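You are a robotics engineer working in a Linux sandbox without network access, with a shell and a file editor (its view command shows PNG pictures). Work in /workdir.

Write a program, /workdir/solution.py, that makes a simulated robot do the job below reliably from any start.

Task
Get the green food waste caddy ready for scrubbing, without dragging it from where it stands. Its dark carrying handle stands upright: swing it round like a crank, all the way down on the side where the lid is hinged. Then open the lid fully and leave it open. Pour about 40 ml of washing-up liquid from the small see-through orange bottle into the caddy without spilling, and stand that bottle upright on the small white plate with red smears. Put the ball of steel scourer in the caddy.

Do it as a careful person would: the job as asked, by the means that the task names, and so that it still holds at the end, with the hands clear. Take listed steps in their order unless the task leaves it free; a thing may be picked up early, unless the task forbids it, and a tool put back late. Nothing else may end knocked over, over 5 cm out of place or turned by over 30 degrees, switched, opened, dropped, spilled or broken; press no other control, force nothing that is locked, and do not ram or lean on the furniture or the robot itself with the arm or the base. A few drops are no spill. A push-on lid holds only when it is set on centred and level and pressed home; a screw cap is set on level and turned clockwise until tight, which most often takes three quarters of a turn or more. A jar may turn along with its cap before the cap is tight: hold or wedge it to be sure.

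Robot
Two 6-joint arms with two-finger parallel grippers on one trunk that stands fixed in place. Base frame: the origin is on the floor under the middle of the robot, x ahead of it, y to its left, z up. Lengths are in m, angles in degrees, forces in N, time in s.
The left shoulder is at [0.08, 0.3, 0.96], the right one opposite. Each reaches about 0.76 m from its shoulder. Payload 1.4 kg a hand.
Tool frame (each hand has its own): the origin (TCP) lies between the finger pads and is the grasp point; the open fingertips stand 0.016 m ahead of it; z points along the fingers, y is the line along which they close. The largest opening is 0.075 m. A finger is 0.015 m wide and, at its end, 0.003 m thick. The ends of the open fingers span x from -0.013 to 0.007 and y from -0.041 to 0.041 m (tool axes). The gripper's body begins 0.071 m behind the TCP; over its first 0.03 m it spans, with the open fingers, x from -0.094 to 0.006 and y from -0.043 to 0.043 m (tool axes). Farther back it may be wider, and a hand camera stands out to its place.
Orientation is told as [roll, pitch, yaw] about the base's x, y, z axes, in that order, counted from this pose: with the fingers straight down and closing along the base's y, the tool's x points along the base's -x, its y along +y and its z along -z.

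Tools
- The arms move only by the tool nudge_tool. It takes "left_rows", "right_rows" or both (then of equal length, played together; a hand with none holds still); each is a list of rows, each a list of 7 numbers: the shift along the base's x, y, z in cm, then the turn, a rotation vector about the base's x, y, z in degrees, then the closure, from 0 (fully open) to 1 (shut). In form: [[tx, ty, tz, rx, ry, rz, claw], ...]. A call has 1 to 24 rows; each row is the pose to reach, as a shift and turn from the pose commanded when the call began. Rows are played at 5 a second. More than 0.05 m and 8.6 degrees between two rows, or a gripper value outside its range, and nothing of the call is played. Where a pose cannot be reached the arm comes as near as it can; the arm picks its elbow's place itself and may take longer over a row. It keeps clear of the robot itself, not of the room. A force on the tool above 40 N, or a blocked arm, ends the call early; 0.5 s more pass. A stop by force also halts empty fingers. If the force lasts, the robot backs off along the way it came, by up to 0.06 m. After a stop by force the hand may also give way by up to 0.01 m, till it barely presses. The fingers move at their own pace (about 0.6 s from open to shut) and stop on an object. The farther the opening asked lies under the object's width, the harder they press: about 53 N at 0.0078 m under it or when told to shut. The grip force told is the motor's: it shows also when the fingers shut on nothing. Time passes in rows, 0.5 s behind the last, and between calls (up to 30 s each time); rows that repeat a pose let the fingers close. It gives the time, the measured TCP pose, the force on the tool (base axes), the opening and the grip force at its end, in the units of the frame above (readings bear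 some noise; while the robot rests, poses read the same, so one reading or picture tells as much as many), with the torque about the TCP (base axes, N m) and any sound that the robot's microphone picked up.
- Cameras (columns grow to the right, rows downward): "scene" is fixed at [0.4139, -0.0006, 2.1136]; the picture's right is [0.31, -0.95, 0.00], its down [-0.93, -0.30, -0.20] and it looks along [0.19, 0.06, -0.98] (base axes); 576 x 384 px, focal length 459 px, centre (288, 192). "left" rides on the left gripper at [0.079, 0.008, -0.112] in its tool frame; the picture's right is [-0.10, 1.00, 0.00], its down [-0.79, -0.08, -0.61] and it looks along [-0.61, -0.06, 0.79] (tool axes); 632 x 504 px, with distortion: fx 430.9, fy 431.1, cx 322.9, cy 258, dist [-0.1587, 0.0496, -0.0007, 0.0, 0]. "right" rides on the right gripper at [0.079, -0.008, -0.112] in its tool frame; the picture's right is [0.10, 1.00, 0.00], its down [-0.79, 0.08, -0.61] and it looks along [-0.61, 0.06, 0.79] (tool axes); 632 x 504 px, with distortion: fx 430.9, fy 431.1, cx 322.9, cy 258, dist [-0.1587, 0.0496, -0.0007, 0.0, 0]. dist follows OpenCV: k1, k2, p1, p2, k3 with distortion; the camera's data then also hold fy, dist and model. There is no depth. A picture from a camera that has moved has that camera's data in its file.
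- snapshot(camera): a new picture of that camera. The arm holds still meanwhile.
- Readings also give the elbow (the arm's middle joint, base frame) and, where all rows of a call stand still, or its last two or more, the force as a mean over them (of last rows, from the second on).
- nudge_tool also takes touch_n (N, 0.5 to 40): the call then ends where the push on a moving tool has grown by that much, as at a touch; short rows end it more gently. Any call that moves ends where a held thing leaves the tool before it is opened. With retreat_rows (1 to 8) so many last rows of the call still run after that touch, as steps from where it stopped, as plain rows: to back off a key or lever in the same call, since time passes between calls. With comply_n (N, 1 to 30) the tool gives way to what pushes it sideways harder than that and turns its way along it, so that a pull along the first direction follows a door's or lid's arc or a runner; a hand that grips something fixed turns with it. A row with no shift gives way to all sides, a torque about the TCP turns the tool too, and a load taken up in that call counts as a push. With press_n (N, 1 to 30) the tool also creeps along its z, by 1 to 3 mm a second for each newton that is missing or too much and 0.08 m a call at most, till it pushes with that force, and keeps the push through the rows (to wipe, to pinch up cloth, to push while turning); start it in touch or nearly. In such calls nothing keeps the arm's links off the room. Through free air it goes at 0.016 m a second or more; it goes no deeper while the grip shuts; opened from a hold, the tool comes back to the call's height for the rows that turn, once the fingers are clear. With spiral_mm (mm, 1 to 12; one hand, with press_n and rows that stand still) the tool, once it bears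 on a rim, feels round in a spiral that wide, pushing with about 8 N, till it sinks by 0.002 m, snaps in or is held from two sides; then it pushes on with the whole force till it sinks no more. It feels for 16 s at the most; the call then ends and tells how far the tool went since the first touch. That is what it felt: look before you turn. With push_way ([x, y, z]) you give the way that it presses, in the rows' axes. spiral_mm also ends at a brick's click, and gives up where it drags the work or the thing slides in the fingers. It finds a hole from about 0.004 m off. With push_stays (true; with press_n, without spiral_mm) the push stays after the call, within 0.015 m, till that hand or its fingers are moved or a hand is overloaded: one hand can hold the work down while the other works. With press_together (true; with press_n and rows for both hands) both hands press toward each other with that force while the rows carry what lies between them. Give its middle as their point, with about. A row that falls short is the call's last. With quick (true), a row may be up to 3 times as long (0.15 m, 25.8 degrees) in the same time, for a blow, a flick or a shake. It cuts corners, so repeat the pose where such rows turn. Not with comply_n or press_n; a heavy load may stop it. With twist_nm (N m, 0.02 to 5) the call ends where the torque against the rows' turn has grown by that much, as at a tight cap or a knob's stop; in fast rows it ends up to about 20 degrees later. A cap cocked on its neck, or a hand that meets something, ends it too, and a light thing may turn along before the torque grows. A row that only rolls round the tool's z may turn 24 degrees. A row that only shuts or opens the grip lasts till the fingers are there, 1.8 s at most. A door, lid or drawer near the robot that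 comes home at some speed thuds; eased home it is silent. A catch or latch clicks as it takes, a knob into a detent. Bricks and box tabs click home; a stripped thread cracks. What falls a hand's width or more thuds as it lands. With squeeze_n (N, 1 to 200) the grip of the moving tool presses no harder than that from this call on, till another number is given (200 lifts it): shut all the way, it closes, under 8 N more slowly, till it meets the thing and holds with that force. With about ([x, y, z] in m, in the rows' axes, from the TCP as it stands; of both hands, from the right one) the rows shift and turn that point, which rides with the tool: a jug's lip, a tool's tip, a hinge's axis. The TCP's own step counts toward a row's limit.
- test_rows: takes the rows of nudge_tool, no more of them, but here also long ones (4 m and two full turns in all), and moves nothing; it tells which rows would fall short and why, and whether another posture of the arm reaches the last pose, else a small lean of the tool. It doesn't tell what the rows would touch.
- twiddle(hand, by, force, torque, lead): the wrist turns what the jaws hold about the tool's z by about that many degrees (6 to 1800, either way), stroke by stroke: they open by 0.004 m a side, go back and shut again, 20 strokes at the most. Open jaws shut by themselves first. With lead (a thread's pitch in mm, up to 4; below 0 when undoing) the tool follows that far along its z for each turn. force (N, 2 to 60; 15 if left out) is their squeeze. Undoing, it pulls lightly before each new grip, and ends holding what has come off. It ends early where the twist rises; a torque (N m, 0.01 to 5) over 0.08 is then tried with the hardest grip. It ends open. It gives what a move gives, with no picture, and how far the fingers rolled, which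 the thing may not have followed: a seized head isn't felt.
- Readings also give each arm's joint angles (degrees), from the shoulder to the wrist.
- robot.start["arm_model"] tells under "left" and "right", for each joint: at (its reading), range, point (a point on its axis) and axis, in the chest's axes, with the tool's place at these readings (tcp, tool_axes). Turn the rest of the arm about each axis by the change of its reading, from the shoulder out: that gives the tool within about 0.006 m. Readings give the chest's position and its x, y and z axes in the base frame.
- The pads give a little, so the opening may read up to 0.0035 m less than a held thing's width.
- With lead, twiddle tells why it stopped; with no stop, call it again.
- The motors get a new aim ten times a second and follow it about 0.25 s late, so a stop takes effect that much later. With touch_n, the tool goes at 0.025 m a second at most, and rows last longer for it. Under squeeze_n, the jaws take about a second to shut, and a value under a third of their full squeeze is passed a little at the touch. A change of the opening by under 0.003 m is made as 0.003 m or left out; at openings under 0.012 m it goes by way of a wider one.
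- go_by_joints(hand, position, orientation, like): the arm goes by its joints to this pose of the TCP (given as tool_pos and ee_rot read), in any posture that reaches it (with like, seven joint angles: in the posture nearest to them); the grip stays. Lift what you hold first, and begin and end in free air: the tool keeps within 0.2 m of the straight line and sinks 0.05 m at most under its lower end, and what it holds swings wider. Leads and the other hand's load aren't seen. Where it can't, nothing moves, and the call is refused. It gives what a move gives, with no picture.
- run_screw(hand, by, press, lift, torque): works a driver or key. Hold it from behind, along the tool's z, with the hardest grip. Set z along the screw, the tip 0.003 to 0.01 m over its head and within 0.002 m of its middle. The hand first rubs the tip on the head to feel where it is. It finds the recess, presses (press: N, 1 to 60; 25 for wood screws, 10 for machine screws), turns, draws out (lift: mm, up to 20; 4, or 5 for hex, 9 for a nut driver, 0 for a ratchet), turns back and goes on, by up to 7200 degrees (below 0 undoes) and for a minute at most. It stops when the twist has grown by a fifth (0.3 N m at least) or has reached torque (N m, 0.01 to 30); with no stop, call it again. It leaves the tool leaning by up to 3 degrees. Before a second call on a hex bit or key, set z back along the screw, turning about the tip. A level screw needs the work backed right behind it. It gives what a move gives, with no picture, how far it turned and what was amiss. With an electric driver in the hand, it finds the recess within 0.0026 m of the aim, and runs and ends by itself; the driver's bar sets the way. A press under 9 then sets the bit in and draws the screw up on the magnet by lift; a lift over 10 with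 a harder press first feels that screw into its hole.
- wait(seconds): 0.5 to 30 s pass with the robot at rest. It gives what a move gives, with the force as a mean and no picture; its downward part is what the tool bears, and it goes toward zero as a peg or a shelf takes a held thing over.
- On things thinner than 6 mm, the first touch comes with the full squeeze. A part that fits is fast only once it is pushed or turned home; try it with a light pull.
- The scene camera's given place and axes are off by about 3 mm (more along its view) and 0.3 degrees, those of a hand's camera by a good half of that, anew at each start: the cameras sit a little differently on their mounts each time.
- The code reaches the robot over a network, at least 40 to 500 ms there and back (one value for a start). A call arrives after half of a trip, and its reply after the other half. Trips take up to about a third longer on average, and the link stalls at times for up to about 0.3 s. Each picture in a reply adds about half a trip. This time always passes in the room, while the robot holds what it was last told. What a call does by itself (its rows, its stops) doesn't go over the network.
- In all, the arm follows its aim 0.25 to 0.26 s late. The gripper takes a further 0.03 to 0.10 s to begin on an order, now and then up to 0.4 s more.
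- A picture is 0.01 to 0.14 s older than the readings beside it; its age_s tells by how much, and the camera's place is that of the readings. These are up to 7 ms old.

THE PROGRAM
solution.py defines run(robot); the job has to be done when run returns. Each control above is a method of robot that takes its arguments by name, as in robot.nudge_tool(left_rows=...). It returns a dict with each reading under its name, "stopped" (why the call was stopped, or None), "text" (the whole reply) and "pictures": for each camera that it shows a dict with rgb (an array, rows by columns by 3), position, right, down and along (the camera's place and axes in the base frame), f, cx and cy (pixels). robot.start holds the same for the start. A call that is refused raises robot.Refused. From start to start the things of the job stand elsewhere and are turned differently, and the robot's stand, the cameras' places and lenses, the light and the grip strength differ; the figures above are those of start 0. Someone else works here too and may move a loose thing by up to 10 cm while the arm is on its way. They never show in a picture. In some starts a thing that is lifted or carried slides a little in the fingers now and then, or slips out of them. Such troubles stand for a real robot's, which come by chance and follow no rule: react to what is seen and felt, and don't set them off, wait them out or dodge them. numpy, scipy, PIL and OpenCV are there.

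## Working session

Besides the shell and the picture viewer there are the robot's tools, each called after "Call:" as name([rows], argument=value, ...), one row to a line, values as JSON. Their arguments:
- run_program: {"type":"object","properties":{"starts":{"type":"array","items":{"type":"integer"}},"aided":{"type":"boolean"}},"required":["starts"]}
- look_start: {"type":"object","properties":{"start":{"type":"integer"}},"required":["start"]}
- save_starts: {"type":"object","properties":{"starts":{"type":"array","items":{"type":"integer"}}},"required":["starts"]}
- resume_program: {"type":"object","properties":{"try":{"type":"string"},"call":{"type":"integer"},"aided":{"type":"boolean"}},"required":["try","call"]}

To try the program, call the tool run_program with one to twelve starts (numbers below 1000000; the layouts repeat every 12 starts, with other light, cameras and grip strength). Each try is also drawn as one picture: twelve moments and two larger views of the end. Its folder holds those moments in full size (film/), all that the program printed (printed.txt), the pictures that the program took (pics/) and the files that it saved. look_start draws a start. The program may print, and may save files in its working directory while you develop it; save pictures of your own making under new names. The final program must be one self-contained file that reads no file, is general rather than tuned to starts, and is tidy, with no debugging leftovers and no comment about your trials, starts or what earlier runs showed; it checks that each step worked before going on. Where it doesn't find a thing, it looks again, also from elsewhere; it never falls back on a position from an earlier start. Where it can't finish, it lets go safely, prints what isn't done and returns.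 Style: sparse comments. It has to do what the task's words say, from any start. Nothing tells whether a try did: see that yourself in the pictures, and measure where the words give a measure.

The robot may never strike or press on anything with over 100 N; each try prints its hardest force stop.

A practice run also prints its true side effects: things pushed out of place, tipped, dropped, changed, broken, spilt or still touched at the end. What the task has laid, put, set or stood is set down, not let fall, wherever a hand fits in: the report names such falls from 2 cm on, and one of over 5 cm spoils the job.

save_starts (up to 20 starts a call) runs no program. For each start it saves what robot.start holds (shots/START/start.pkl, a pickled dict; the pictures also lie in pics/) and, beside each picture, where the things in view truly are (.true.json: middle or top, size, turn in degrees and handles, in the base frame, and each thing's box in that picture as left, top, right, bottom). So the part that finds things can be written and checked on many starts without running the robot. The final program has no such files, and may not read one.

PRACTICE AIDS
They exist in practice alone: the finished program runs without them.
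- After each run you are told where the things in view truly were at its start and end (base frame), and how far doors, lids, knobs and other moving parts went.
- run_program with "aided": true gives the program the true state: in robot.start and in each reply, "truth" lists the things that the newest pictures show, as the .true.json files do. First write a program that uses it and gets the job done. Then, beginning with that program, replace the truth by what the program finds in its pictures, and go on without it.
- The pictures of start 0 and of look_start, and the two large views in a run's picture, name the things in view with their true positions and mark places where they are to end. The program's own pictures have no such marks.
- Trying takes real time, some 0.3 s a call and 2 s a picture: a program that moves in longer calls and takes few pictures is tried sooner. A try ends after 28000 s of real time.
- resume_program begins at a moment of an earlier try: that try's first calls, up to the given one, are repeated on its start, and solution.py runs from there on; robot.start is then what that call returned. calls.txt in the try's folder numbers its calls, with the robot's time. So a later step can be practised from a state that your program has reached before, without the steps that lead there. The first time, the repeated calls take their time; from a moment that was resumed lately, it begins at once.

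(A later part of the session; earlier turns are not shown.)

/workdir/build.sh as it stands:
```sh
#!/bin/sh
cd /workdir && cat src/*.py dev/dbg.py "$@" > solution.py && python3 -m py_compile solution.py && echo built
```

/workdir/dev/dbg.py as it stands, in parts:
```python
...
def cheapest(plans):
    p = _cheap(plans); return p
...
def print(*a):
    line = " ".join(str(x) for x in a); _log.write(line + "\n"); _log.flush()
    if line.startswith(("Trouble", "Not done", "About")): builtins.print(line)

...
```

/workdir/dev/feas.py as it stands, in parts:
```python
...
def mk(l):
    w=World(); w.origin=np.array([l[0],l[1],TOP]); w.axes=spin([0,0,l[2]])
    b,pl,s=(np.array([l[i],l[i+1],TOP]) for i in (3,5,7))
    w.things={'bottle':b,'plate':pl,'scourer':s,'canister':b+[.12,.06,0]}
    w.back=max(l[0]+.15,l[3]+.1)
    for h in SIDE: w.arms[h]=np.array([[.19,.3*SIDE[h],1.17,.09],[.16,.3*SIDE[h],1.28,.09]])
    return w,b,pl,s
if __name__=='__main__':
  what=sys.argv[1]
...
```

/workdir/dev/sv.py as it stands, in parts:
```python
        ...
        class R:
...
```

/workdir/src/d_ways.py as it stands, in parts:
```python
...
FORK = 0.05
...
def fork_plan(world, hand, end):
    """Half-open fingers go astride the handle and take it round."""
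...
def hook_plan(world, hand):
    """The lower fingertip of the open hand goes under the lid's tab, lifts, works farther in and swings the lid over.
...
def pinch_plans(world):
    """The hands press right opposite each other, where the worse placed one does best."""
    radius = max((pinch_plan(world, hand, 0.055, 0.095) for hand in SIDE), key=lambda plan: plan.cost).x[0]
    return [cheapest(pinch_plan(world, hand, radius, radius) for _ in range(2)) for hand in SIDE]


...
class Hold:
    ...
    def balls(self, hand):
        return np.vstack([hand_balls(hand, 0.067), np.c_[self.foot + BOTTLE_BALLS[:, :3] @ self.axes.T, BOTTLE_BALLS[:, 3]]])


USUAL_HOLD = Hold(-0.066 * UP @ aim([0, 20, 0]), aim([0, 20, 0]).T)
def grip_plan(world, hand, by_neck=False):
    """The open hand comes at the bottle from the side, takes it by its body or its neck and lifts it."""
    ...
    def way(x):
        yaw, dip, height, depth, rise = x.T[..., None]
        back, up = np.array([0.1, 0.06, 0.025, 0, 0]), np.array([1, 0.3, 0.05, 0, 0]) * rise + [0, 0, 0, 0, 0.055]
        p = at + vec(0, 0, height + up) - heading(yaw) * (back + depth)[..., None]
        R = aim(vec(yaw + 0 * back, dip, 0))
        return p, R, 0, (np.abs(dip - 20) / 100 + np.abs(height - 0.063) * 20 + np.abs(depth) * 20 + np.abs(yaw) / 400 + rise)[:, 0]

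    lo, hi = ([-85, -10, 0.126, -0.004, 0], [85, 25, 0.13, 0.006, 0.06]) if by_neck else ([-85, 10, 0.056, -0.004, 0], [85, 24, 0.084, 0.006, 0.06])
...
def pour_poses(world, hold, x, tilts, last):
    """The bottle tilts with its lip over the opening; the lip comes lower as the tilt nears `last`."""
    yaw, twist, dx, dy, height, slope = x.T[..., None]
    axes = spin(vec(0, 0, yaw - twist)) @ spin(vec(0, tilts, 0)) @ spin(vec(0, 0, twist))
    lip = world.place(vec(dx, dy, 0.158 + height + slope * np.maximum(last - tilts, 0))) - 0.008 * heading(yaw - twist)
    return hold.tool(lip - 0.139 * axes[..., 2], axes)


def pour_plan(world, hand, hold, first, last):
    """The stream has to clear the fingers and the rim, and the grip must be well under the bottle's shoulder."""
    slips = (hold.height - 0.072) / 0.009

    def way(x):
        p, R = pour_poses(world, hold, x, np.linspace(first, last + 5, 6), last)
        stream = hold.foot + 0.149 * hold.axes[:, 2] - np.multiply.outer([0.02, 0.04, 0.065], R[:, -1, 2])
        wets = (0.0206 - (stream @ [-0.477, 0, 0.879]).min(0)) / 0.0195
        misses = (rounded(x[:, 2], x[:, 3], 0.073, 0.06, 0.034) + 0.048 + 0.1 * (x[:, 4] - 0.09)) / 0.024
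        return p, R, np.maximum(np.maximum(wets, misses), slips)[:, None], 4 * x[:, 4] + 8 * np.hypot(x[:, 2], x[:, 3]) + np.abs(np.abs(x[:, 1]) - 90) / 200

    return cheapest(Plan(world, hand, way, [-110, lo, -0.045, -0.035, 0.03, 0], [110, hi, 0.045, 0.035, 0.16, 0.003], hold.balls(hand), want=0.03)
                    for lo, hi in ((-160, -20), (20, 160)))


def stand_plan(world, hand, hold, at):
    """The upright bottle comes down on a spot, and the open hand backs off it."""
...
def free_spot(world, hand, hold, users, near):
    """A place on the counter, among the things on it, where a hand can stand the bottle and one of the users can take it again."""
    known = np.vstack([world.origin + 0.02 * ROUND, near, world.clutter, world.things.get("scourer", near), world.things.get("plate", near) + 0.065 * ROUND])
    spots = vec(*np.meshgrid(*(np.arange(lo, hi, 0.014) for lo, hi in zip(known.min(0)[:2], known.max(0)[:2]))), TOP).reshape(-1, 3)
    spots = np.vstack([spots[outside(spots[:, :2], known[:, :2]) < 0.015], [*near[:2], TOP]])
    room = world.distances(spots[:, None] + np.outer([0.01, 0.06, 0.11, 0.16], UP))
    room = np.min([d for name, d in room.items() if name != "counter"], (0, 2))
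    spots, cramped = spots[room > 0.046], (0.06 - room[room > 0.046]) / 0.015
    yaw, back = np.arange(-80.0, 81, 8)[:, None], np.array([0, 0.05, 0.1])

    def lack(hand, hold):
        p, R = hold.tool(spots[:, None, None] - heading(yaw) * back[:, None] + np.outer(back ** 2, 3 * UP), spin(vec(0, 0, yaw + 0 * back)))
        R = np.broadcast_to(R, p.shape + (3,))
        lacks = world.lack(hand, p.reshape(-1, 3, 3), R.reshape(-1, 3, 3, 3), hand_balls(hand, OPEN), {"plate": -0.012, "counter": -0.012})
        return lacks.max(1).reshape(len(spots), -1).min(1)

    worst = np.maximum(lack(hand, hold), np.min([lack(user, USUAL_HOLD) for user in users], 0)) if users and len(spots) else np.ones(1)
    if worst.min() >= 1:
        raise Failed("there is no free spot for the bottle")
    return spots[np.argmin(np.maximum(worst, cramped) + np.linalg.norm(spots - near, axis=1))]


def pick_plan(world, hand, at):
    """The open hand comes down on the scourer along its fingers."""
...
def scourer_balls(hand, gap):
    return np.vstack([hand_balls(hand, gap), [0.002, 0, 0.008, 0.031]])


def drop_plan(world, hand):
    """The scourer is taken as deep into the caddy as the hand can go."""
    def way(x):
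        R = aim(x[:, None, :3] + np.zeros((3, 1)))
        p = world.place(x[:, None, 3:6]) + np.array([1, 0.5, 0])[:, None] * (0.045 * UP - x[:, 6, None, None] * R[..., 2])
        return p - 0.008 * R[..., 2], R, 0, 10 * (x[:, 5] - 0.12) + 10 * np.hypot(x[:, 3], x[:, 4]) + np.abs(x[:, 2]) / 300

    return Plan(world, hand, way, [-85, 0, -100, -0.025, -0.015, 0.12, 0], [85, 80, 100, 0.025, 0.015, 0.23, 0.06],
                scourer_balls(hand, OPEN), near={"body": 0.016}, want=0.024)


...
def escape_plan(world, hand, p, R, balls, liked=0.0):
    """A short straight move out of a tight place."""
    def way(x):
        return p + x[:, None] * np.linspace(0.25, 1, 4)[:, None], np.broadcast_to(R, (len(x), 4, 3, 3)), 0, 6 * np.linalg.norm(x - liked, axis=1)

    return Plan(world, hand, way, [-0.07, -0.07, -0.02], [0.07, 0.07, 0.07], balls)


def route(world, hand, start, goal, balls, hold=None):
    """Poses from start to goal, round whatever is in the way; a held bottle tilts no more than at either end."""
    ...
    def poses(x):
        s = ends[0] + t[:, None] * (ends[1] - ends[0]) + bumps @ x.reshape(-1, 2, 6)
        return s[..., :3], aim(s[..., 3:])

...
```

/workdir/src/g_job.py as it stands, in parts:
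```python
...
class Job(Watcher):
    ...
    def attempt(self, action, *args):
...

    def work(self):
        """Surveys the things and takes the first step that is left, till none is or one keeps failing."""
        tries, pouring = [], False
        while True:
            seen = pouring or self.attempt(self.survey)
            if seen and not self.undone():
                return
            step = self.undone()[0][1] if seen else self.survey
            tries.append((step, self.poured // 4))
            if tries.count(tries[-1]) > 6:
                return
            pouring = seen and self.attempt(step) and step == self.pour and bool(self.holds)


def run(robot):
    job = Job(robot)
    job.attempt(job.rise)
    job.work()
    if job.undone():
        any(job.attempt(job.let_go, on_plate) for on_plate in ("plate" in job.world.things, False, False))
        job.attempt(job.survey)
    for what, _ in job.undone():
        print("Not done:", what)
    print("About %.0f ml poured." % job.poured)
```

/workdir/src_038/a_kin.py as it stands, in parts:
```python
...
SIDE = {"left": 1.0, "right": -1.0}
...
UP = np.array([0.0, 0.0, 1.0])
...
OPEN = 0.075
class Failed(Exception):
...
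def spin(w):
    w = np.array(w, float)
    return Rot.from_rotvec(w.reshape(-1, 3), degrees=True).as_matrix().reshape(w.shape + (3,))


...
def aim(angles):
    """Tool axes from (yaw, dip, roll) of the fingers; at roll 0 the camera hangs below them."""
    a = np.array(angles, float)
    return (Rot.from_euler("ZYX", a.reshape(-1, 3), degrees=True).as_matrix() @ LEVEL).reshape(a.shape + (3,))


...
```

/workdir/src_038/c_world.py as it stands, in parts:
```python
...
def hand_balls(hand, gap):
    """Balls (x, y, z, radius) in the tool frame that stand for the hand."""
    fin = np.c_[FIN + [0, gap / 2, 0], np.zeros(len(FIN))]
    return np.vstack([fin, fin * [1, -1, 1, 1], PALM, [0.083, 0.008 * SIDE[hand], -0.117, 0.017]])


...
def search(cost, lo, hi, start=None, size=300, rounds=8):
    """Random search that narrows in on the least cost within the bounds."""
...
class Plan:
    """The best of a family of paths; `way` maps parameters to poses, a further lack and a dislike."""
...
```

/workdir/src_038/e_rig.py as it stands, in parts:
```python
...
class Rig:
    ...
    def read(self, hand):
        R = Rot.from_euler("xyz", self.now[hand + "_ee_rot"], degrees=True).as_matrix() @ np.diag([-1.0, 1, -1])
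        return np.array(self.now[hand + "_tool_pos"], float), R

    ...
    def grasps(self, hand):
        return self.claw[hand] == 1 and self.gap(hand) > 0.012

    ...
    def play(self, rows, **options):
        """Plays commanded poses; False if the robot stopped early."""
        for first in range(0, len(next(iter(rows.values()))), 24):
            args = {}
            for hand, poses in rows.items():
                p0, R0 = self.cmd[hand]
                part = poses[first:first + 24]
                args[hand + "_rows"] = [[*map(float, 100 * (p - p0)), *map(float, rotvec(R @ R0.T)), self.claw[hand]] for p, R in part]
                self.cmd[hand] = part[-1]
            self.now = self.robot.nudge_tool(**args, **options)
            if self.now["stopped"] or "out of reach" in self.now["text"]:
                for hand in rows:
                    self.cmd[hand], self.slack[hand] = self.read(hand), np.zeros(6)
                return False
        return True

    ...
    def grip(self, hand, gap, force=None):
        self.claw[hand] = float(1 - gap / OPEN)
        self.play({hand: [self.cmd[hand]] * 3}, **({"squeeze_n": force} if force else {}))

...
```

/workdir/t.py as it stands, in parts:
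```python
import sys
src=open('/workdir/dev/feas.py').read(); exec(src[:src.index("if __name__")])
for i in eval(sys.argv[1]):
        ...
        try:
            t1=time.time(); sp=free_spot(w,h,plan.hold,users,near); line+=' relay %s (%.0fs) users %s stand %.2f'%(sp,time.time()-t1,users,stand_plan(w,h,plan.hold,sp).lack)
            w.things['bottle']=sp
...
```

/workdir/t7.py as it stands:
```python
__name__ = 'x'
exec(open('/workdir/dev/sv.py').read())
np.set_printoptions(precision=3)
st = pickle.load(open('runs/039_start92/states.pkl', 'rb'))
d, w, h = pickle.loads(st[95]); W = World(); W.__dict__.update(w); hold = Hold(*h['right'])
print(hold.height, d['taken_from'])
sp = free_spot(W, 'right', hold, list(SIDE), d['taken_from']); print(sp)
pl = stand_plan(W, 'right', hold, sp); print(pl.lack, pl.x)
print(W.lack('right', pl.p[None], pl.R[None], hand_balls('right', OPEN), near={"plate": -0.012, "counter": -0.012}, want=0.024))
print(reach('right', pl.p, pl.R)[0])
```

```bash
cd /workdir; python3 - <<'E'
p='src/d_ways.py'; s=open(p).read()
def rep(a,b):
    global s
    assert a in s, a
    s=s.replace(a,b)
rep('''    yaw, back = np.arange(-80.0, 81, 8)[:, None], np.array([0, 0.05, 0.1])
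''','''    yaw, back, up = np.arange(-80.0, 81, 8)[:, None], np.array([0, 0, 0.05, 0.1]), np.array([0.06, 0, 0.007, 0.03])
''')
rep('''+ np.outer(back ** 2, 3 * UP), spin''','''+ np.outer(up, UP), spin''')
rep('''p.reshape(-1, 3, 3), R.reshape(-1, 3, 3, 3)''','''p.reshape(-1, 4, 3), R.reshape(-1, 4, 3, 3)''')
rep('''    slips = (hold.height - 0.072) / 0.009
''','''    slips = (hold.height - (0.067 if hold.level is None else 0.072)) / 0.009
''')
rep('''        return p, R, 0, (np.abs(dip - 20) / 100 + np.abs(height - 0.063) * 20 + np.abs(depth) * 20 + np.abs(yaw) / 400 + rise)[:, 0]
''','''        high = np.abs(height - 0.063) + 2 * np.clip(height - 0.07, 0, 0.008)
        return p, R, 0, (np.abs(dip - 20) / 100 + 20 * (high + np.abs(depth)) + np.abs(yaw) / 400 + rise)[:, 0]
''')
open(p,'w').write(s)
p='src/e_rig.py'; s=open(p).read()
rep('''        """Plays commanded poses; False if the robot stopped early."""''','''        """Plays commanded poses; False if the robot stopped early. It then commands the pose of that moment, which a load sinks below."""''')
rep('''                    self.cmd[hand], self.slack[hand] = self.read(hand), np.zeros(6)
''','''                    p, R = self.read(hand)
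                    sag = self.sag(hand, p, R) * (hand in self.holds and self.grasps(hand) and "touch_n" not in options)
                    self.cmd[hand], self.slack[hand] = (p - sag[:3], spin(-sag[3:]) @ R), np.zeros(6)
''')
open(p,'w').write(s)
p='src/g_job.py'; s=open(p).read()
rep('''    def work(self):
        """Surveys the things and takes the first step that is left, till none is or one keeps failing."""
''','''    def release(self):
        return any(self.attempt(self.let_go, on_plate) for on_plate in (False, "plate" in self.world.things, False))

    def work(self):
        """Surveys the things and takes the first step that is left, till none is or one keeps failing, even with a fresh grip."""
''')
rep('''            if tries.count(tries[-1]) > 6:
                return
            pouring = seen and self.attempt(step) and step == self.pour and bool(self.holds)
''','''            if tries.count(tries[-1]) > 8:
                return
            worked = seen and self.attempt(step)
            if not worked and tries.count(tries[-1]) in (4, 6):
                self.release()
            pouring = worked and step == self.pour and bool(self.holds)
''')
rep('''        any(job.attempt(job.let_go, on_plate) for on_plate in ("plate" in job.world.things, False, False))
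''','''        job.release()
''')
open(p,'w').write(s)
E
(python3 t.py "[0,2,4]" > o1.txt 2>&1 &  python3 t.py "[6,8,7]" > o2.txt 2>&1; wait); cat o1.txt o2.txt; python3 t7.py
python3 - <<'E'
import sys
src=open('/workdir/dev/feas.py').read(); exec(src[:src.index("if __name__")])
A=np.array(L); print(A.min(0),A.max(0))
print('bottle-caddy',A[:,3:5]-A[:,:2]); print('plate-bottle',A[:,5:7]-A[:,3:5]); print('scourer-caddy',A[:,7:9]-A[:,:2])
E
```

```text
0 | grip r 0.00 h 63 dip 21 uses {'l': 1.89, 'r': 1.44} relay [ 0.613 -0.106  0.9  ] (1s) users ['left'] stand 0.00 | grip l 0.00 h 63 dip 21 uses {'l': 0.29, 'r': 1.57} route ok stand 0.00 route ok 4s
2 | grip r 0.00 h 63 dip 21 uses {'l': 0.36, 'r': 2.25} relay [ 0.562 -0.112  0.9  ] (0s) users ['left'] stand 0.00 | grip l 0.00 h 63 dip 21 uses {'l': 0.42, 'r': 1.69} route ok stand 0.00 route ok 5s
4 | grip r 0.00 h 63 dip 21 uses {'l': 0.11, 'r': 0.12} route ok stand 0.00 route ok 2s
6 | grip r 0.88 h 129 dip -4 uses {'l': 0.17, 'r': 0.29} relay [ 0.56  -0.125  0.9  ] (0s) users ['left', 'right'] stand 0.00 | grip r 0.00 h 63 dip 21 uses {'l': 0.29, 'r': 0.28} route ok stand 0.00 route ok 5s
8 | grip r 0.00 h 76 dip 24 uses {'l': 0.13, 'r': 0.98} route ok stand 0.00 route ok 2s
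7 | grip r 0.00 h 63 dip 21 uses {'l': 0.67, 'r': 0.44} route ok stand 0.00 route ok 2s
0.09609154518358352 [ 0.735 -0.237  0.9  ]
[ 0.695 -0.26   0.9  ]
0.0 [0.011 0.   ]
[[0. 0. 0. 0. 0.]]
[10.624 28.431 43.625 61.637 77.028]
[   0.505   -0.014 -118.       0.587   -0.332    0.418   -0.3      0.395    0.172] [  0.691   0.137 177.      0.814  -0.152   0.597  -0.181   0.584   0.335]
bottle-caddy [[-0.053 -0.289]
 [ 0.123 -0.213]
 [-0.021 -0.23 ]
 [ 0.115 -0.262]
 [ 0.046 -0.289]
 [ 0.072 -0.356]
 [ 0.18  -0.241]
 [-0.026 -0.331]
 [ 0.177 -0.286]
 [ 0.154 -0.249]
 [ 0.094 -0.289]
 [ 0.075 -0.247]]
plate-bottle [[-0.184 -0.029]
 [-0.183 -0.042]
 [-0.198 -0.038]
 [-0.203 -0.032]
 [-0.195  0.037]
 [-0.158  0.032]
 [-0.217 -0.035]
 [-0.185  0.054]
 [-0.198  0.   ]
 [-0.172 -0.015]
 [-0.169 -0.005]
 [-0.168 -0.046]]
scourer-caddy [[-0.175  0.198]
 [-0.016  0.171]
 [-0.154  0.147]
 [ 0.025  0.216]
 [-0.096  0.257]
 [-0.121  0.211]
 [-0.05   0.2  ]
 [-0.085  0.174]
 [-0.074  0.223]
 [ 0.032  0.207]
 [-0.025  0.229]
 [-0.02   0.185]]
```

```bash
cd /workdir; sed -i 's/(0.067 if hold.level is None else 0.072)/(0.066 if hold.level is None else 0.072)/' src/d_ways.py; cat > t9.py <<'E'
import sys
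src=open('/workdir/dev/feas.py').read(); exec(src[:src.index("if __name__")])
def layout(i):
    r=np.random.default_rng(i+1000)
    while True:
        c=np.array([r.uniform(.49,.70),r.uniform(-.03,.15)]); yaw=r.uniform(-180,180)
        b=c+[r.uniform(-.06,.19),r.uniform(-.36,-.21)]; pl=b+[r.uniform(-.22,-.155),r.uniform(-.05,.055)]; s=c+[r.uniform(-.18,.04),r.uniform(.145,.26)]
        if .58<b[0]<.82 and pl[0]>.41 and np.linalg.norm(pl-c)>.24 and s[0]>.39 and np.linalg.norm(s-c)>.17: return (*c,yaw,*b,*pl,*s)
def rest(h): return np.array([0.24, 0.3 * SIDE[h], 1.13]), aim([-25 * SIDE[h], 47, 0])
def way(w,h,a,b,balls,hold=None):
    if w.lack(h,a[0][None,None],a[1][None,None],balls,want=0.02)[0,0]>1: a=escape_plan(w,h,*a,balls).poses()[-1]
    try: route(w,h,a,b,balls,hold); return ''
    except Failed: return ' ROUTE!'
def L_(x): return '%.2f'%x+('!' if x>1.2 else '?' if x>1 else '')
def one(i,what='flbs'):
    l=layout(i); w,b,pl,s=mk(l); w.clutter=b; t=time.time(); line='%d c(%.2f %.2f %.0f) b(%.2f %.2f)'%(i,*l[:5])
    if 'f' in what:
        for end in (90,55):
            p=cheapest(fork_plan(w,h,end) for h in SIDE)
            if p.lack<1: break
        line+=' fork%d %s'%(end,L_(p.lack))+way(w,p.hand,rest(p.hand),p.poses()[0],hand_balls(p.hand,FORK))
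    w.handle=94.
    if 'l' in what:
        hook=cheapest(hook_plan(w,h) for h in SIDE); line+=' hook %.2f'%hook.lack; ps=[hook]
        if hook.lack>.65:
            pin=pinch_plans(w); line+=' pinch %.2f'%max(p.lack for p in pin)
            if max(p.lack for p in pin)<hook.lack: ps=pin
        m=max(p.lack for p in ps); line+=('!' if m>1.2 else '?' if m>1 else '')
        for p in ps: line+=way(w,p.hand,rest(p.hand),p.poses()[0],hand_balls(p.hand,OPEN if len(ps)==1 else 0))
    w.lid=108.
    def fetch(use,held,near):
        nonlocal line
        for rnd in range(4):
            if not held:
                grips={h:grip_plan(w,h) for h in SIDE}; at=w.things.pop('bottle')
                uses={h:use(h,grips[h].hold if grips[h].lack<1 else USUAL_HOLD) for h in SIDE}; w.things['bottle']=at
                plan=min(grips.values(), key=lambda g: g.cost+min(uses[g.hand].cost,2)+9*(g.lack>1))
                if plan.lack>=1: plan=cheapest([plan]+[grip_plan(w,h,True) for h in SIDE])
                line+=' grip %s%.0f %s'%(plan.hand[0],plan.hold.height*1e3,L_(plan.lack))+way(w,plan.hand,rest(plan.hand),plan.poses()[0],hand_balls(plan.hand,OPEN))
                near=w.things.pop('bottle'); held=plan.hand,plan.hold,plan.poses()[4]
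                if plan.lack>1.2: raise Failed('grip')
            h,hold,pose=held; u=use(h,hold)
            if u.lack<1: return h,hold,pose,u,near
            users=[k for k in SIDE if use(k,USUAL_HOLD).lack<1]; line+=' (use %.2f users %s)'%(u.lack,''.join(k[0] for k in users))
            sp=free_spot(w,h,hold,users,near); st=stand_plan(w,h,hold,sp); line+=' relay %s'%L_(st.lack)+way(w,h,pose,st.poses()[0],hold.balls(h),hold)
            w.things['bottle']=sp; held=None
        raise Failed('loop')
    if 'b' in what:
      try:
        h,hold,pose,pp,near=fetch(lambda h,hold:pour_plan(w,h,hold,52,84),None,b)
        hold.level=.07; pp=pour_plan(w,h,hold,47,86)
        p,R=pour_poses(w,hold,pp.x[None],np.array([47.]),86); tp=(p[0,0],R[0,0]); line+=' pour %s'%L_(pp.lack)+way(w,h,pose,tp,hold.balls(h),hold)
        h,hold,pose,sp,near=fetch(lambda h,hold:stand_plan(w,h,hold,pl+[0,0,.007]),(h,hold,tp),near)
        line+=' stand %s'%L_(sp.lack)+way(w,h,pose,sp.poses()[0],hold.balls(h),hold)
      except Failed as e: line+=' FAIL! '+str(e)
    w.things['bottle']=pl+[0,0,.007]
    if 's' in what:
        p=cheapest(pick_plan(w,h,s+[0,0,.012]) for h in SIDE); h=p.hand; line+=' pick %s'%L_(p.lack)+way(w,h,rest(h),p.poses()[0],hand_balls(h,OPEN)); del w.things['scourer']
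        d=drop_plan(w,h); line+=' drop %s z%.0f'%(L_(d.lack),1e3*d.x[5])+way(w,h,p.poses()[3],d.poses()[0],scourer_balls(h,.05))
    print(line,flush=True)
if __name__=='__main__':
    for i in eval(sys.argv[1]): one(i,*sys.argv[2:])
E
(timeout 560 python3 t9.py "range(0,90,2)" > o1.txt 2>&1 &  timeout 560 python3 t9.py "range(1,90,2)" > o2.txt 2>&1; wait); cat o1.txt o2.txt | wc -l; cat o1.txt o2.txt | grep '[!?]'
```

```text
90
14 c(0.58 0.08 143) b(0.77 -0.21) fork90 0.00 hook 0.00 grip r84 0.12 (use 2.00 users lr) relay 0.12 grip r63 0.00 pour 0.51 ROUTE! stand 0.00 pick 0.00 drop 0.00 z160
28 c(0.66 0.04 63) b(0.65 -0.19) fork90 0.00 hook 1.69 pinch 0.49 grip r63 0.00 pour 0.54 stand 0.00 pick 0.00 drop 1.01? z203
60 c(0.70 -0.01 153) b(0.75 -0.34) fork90 0.00 hook 0.00 grip r84 0.00 (use 1.95 users lr) relay 0.00 grip r63 0.00 pour 0.66 stand 0.00 pick 1.43! drop 0.00 z177
13 c(0.66 -0.02 62) b(0.71 -0.27) fork90 0.00 hook 1.15 pinch 0.33 grip r63 0.00 pour 0.43 stand 0.00 pick 0.00 drop 1.27! z201
27 c(0.67 0.06 63) b(0.74 -0.17) fork90 0.00 hook 1.41 pinch 0.57 grip r70 0.00 pour 0.32 stand 0.00 pick 0.00 drop 1.36! z151
31 c(0.64 0.14 58) b(0.74 -0.19) fork90 0.00 hook 1.14 pinch 1.04? grip r84 0.08 (use 2.00 users lr) relay 0.00 grip r63 0.00 pour 0.76 stand 0.00 pick 0.00 drop 0.06 z219
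63 c(0.70 0.01 80) b(0.81 -0.23) fork90 0.16 hook 2.20 pinch 0.00 grip r129 0.75 (use 7.01 users r) relay 0.00 grip r63 0.00 pour 0.78 stand 0.00 pick 0.00 drop 1.01? z203
```

```bash
cd /workdir; cat > t10.py <<'E'
import sys
exec(open('/workdir/t9.py').read().replace("if __name__=='__main__'","if 0"))
for i in (13,27,28,63,60,31):
    l=layout(i); w,b,pl,s=mk(l); w.handle,w.lid=94.,108.; w.things['bottle']=pl+[0,0,.007]
    print(i,np.round(l,2))
    for h in SIDE:
        ps=[pick_plan(w,h,s+[0,0,.012]) for _ in range(3)]; print('  pick',h,[round(float(p.lack),2) for p in ps],cheapest(ps).x)
    del w.things['scourer']
    for h in SIDE:
        ps=[drop_plan(w,h) for _ in range(5)]; print('  drop',h,[round(float(p.lack),2) for p in ps],cheapest(ps).x)
E
python3 t10.py
```

```text
13 [ 0.66 -0.02 62.16  0.71 -0.27  0.5  -0.26  0.6   0.22]
  pick left [0.0, 0.0, 0.0] [-17.562  59.996  -0.   ]
  pick right [2.91, 2.91, 2.91] [43.633 35.    -0.   ]
  drop left [1.39, 1.43, 1.22, 1.2, 1.22] [-62.282   0.    -62.498   0.02   -0.002   0.204   0.017]
  drop right [0.0, 0.0, 0.0, 0.0, 0.0] [73.163  1.352  0.081 -0.006 -0.002  0.184  0.047]
27 [ 0.67  0.06 62.79  0.74 -0.17  0.53 -0.16  0.67  0.29]
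  pick left [0.0, 0.0, 0.0] [-1.3   48.502 -0.   ]
  pick right [3.67, 3.67, 3.67] [44.301 35.     0.   ]
  drop left [0.75, 0.68, 0.93, 0.72, 0.55] [16.762  3.537 64.216 -0.025  0.006  0.225  0.052]
  drop right [0.0, 0.0, 0.0, 0.01, 0.0] [63.55   0.     0.414 -0.019 -0.012  0.185  0.04 ]
28 [ 0.66  0.04 63.11  0.65 -0.19  0.46 -0.14  0.58  0.26]
  pick left [0.0, 0.0, 0.0] [23.531 60.002 -0.   ]
  pick right [3.07, 3.07, 3.07] [47.163 35.     0.   ]
  drop left [1.1, 0.92, 0.66, 1.09, 1.11] [17.028  0.    65.51  -0.025  0.007  0.23   0.058]
  drop right [0.0, 0.0, 0.0, 0.0, 0.0] [62.42   3.273  0.001 -0.009 -0.015  0.182  0.037]
63 [ 0.7   0.01 80.26  0.81 -0.23  0.65 -0.23  0.55  0.19]
  pick left [0.0, 0.0, 0.0] [-37.473  60.      0.   ]
  pick right [1.65, 1.65, 1.65] [44.853 35.     0.   ]
  drop left [0.96, 1.07, 1.04, 0.79, 1.02] [-51.179   0.    -64.839   0.025   0.004   0.228   0.037]
  drop right [0.0, 0.26, 0.02, 0.11, 0.12] [49.728  1.378 56.697 -0.025  0.01   0.23   0.03 ]
60 [  0.7   -0.01 153.02   0.75  -0.34   0.53  -0.36   0.74   0.19]
  pick left [1.43, 1.43, 1.43] [-9.736 35.025  0.   ]
  pick right [3.62, 3.62, 3.62] [36.119 35.     0.   ]
  drop left [0.0, 0.0, 0.0, 0.0, 0.0] [-44.123   7.813   0.683   0.001  -0.002   0.178   0.043]
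  drop right [0.25, 0.01, 0.1, 0.0, 0.08] [  2.783   7.49  -48.4     0.025   0.005   0.216   0.057]
31 [ 0.64  0.14 58.38  0.74 -0.19  0.57 -0.23  0.52  0.38]
  pick left [0.0, 0.0, 0.0] [-24.173  59.999  -0.   ]
  pick right [3.55, 3.55, 3.55] [56.124 35.     0.   ]
  drop left [0.02, 0.0, 0.0, 0.19, 0.06] [27.494  9.552 49.942 -0.024  0.006  0.216  0.059]
  drop right [0.0, 0.01, 0.03, 0.0, 0.0] [60.831  0.     0.56  -0.012 -0.01   0.187  0.042]
```

```bash
cd /workdir; python3 - <<'E'
p='src/d_ways.py'; s=open(p).read()
a='''    return Plan(world, hand, way, [-85, 0, -100, -0.025, -0.015, 0.12, 0], [85, 80, 100, 0.025, 0.015, 0.23, 0.06],
                scourer_balls(hand, OPEN), near={"body": 0.016}, want=0.024)
'''
assert a in s
s=s.replace(a,'''    return cheapest(Plan(world, hand, way, [-85, -20, lo, -0.025, -0.015, 0.12, 0], [85, 80, hi, 0.025, 0.015, 0.26, 0.06],
                         scourer_balls(hand, OPEN), near={"body": 0.016}, want=0.024) for lo, hi in ((-100, -30), (-30, 30), (30, 100)))
''')
open(p,'w').write(s)
E
python3 t10.py | grep -v pick; cat > t11.py <<'E'
import sys
exec(open('/workdir/t9.py').read().replace("if __name__=='__main__'","if 0"))
for i in range(12):
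    w,b,pl,s=mk(L[i]); w.handle,w.lid=94.,108.; w.things['bottle']=pl+[0,0,.007]; del w.things['scourer']
    p=drop_plan(w,'left'); print(i,round(float(p.lack),2),p.x)
E
python3 t11.py
```

```text
13 [ 0.66 -0.02 62.16  0.71 -0.27  0.5  -0.26  0.6   0.22]
  drop left [1.05, 1.03, 1.15, 1.02, 1.18] [-65.636  -7.393 -72.58    0.025   0.006   0.24    0.026]
  drop right [0.0, 0.0, 0.0, 0.0, 0.0] [69.554  5.654 -1.504 -0.003 -0.005  0.181  0.059]
27 [ 0.67  0.06 62.79  0.74 -0.17  0.53 -0.16  0.67  0.29]
  drop left [0.54, 0.44, 0.49, 0.69, 0.62] [17.376  1.874 61.62  -0.025  0.004  0.226  0.06 ]
  drop right [0.0, 0.0, 0.0, 0.0, 0.0] [64.658 -4.05  -0.28  -0.01  -0.012  0.189  0.044]
28 [ 0.66  0.04 63.11  0.65 -0.19  0.46 -0.14  0.58  0.26]
  drop left [0.65, 0.49, 0.6, 0.78, 0.53] [18.489 -3.06  72.041 -0.024  0.01   0.239  0.039]
  drop right [0.0, 0.0, 0.0, 0.0, 0.0] [67.431 -0.219 -0.267 -0.008 -0.01   0.185  0.044]
63 [ 0.7   0.01 80.26  0.81 -0.23  0.65 -0.23  0.55  0.19]
  drop left [0.71, 0.7, 0.6, 1.0, 0.68] [-53.5    -4.03  -72.24    0.025   0.008   0.239   0.048]
  drop right [0.01, 0.2, 0.14, 0.03, 0.01] [49.625  0.249 56.711 -0.025  0.01   0.231  0.051]
60 [  0.7   -0.01 153.02   0.75  -0.34   0.53  -0.36   0.74   0.19]
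  drop left [0.0, 0.0, 0.0, 0.0, 0.0] [-37.24    9.442  -0.53    0.002  -0.001   0.179   0.052]
  drop right [0.0, 0.17, 0.0, 0.0, 0.0] [  3.527   7.69  -52.347   0.023   0.009   0.221   0.049]
31 [ 0.64  0.14 58.38  0.74 -0.19  0.57 -0.23  0.52  0.38]
  drop left [0.12, 0.05, 0.04, 0.0, 0.27] [32.935  3.232 40.003 -0.025 -0.005  0.215  0.022]
  drop right [0.0, 0.0, 0.0, 0.0, 0.0] [60.747 -2.393 -0.01  -0.007 -0.011  0.189  0.053]
0 0.0 [-27.091  24.759  -4.287  -0.      0.      0.167   0.059]
1 0.0 [-39.416  40.944   8.133   0.001   0.001   0.156   0.058]
2 0.0 [-61.66   -1.214  -1.28    0.013  -0.014   0.186   0.005]
3 0.0 [-85.     12.753   0.992  -0.     -0.001   0.176   0.005]
4 0.0 [-23.968  30.253  -0.035  -0.     -0.      0.158   0.027]
5 0.0 [-32.014  43.354   8.449   0.      0.      0.156   0.015]
6 0.0 [-43.073  20.601  -3.134  -0.      0.      0.169   0.019]
7 0.31 [-68.461   3.373 -68.567   0.025   0.013   0.23    0.052]
8 0.0 [10.394 22.198 25.288 -0.002 -0.01   0.187  0.032]
9 0.0 [-36.746  36.746   7.295  -0.001   0.      0.159   0.055]
10 0.0 [-50.481  48.118   9.133  -0.001   0.001   0.152   0.002]
11 0.0 [ 3.423 33.65  -2.646 -0.     0.001  0.163  0.   ]
```

```bash
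cd /workdir; cat > t12.py <<'E'
import glob,re,ast,sys,numpy as np
for f in sorted(glob.glob(sys.argv[1]+'/log.txt')):
    last={}; out=[]
    for l in open(f):
        d={}
        if 'glance' in l: d=ast.literal_eval(l.split('glance')[1].strip())
        m=re.search(r'survey sup \S+ cad \[(.*?)\]',l)
        if m: d={'cad':[round(float(x)) for x in m[1].split()]}
        for k,v in d.items():
            if k in last and np.linalg.norm(np.subtract(v,last[k]))>12 and not (k=='bot' and np.linalg.norm(np.subtract(v,last.get('pla',0)))<30): out.append('%s %s>%s'%(k,last[k],v))
            last[k]=v
    if out: print(f[5:-8],'; '.join(out))
E
python3 t12.py 'runs/0[23][0-9]_*' | cut -c1-260
```

```text
020_start54 pla [598, -285]>[929, -396]; bot [820, -252]>[607, -103]; pla [929, -394]>[473, -468]; pla [473, -468]>[929, -395]
022_start49 pla [472, -231]>[425, -245]
023_start52 bot [646, -293]>[668, -283]; bot [668, -283]>[654, -283]
023_start56 bot [737, -242]>[714, -248]
023_start57 bot [657, -260]>[650, -248]
024_start63 sco [569, 275]>[332, -463]; sco [332, -463]>[569, 275]; sco [569, 275]>[331, -463]
024_start66 cad [635, -9]>[706, 45]; bot [816, -250]>[742, -155]; bot [742, -155]>[626, 99]
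026_start62 cad [677, 25]>[628, 3]; cad [628, 3]>[641, -3]; cad [631, -6]>[628, -21]
026_start63 sco [569, 275]>[332, -463]; sco [332, -463]>[569, 275]
026_start67 cad [625, 89]>[657, 95]; sco [539, 263]>[535, 477]
035_start48 can [768, -94]>[632, -130]
038_start74 bot [656, -207]>[576, -138]
038_start78 bot [814, -243]>[735, -335]
038_start83 sco [491, 195]>[831, 490]
039_start84 bot [640, -149]>[608, -129]
039_start86 bot [655, -201]>[569, -116]
039_start87 sco [568, 272]>[329, -483]; sco [329, -483]>[567, 272]
039_start90 bot [806, -248]>[535, -121]
```

```bash
cd /workdir; ./build.sh; cp -r src src_040
```

```text
built
```

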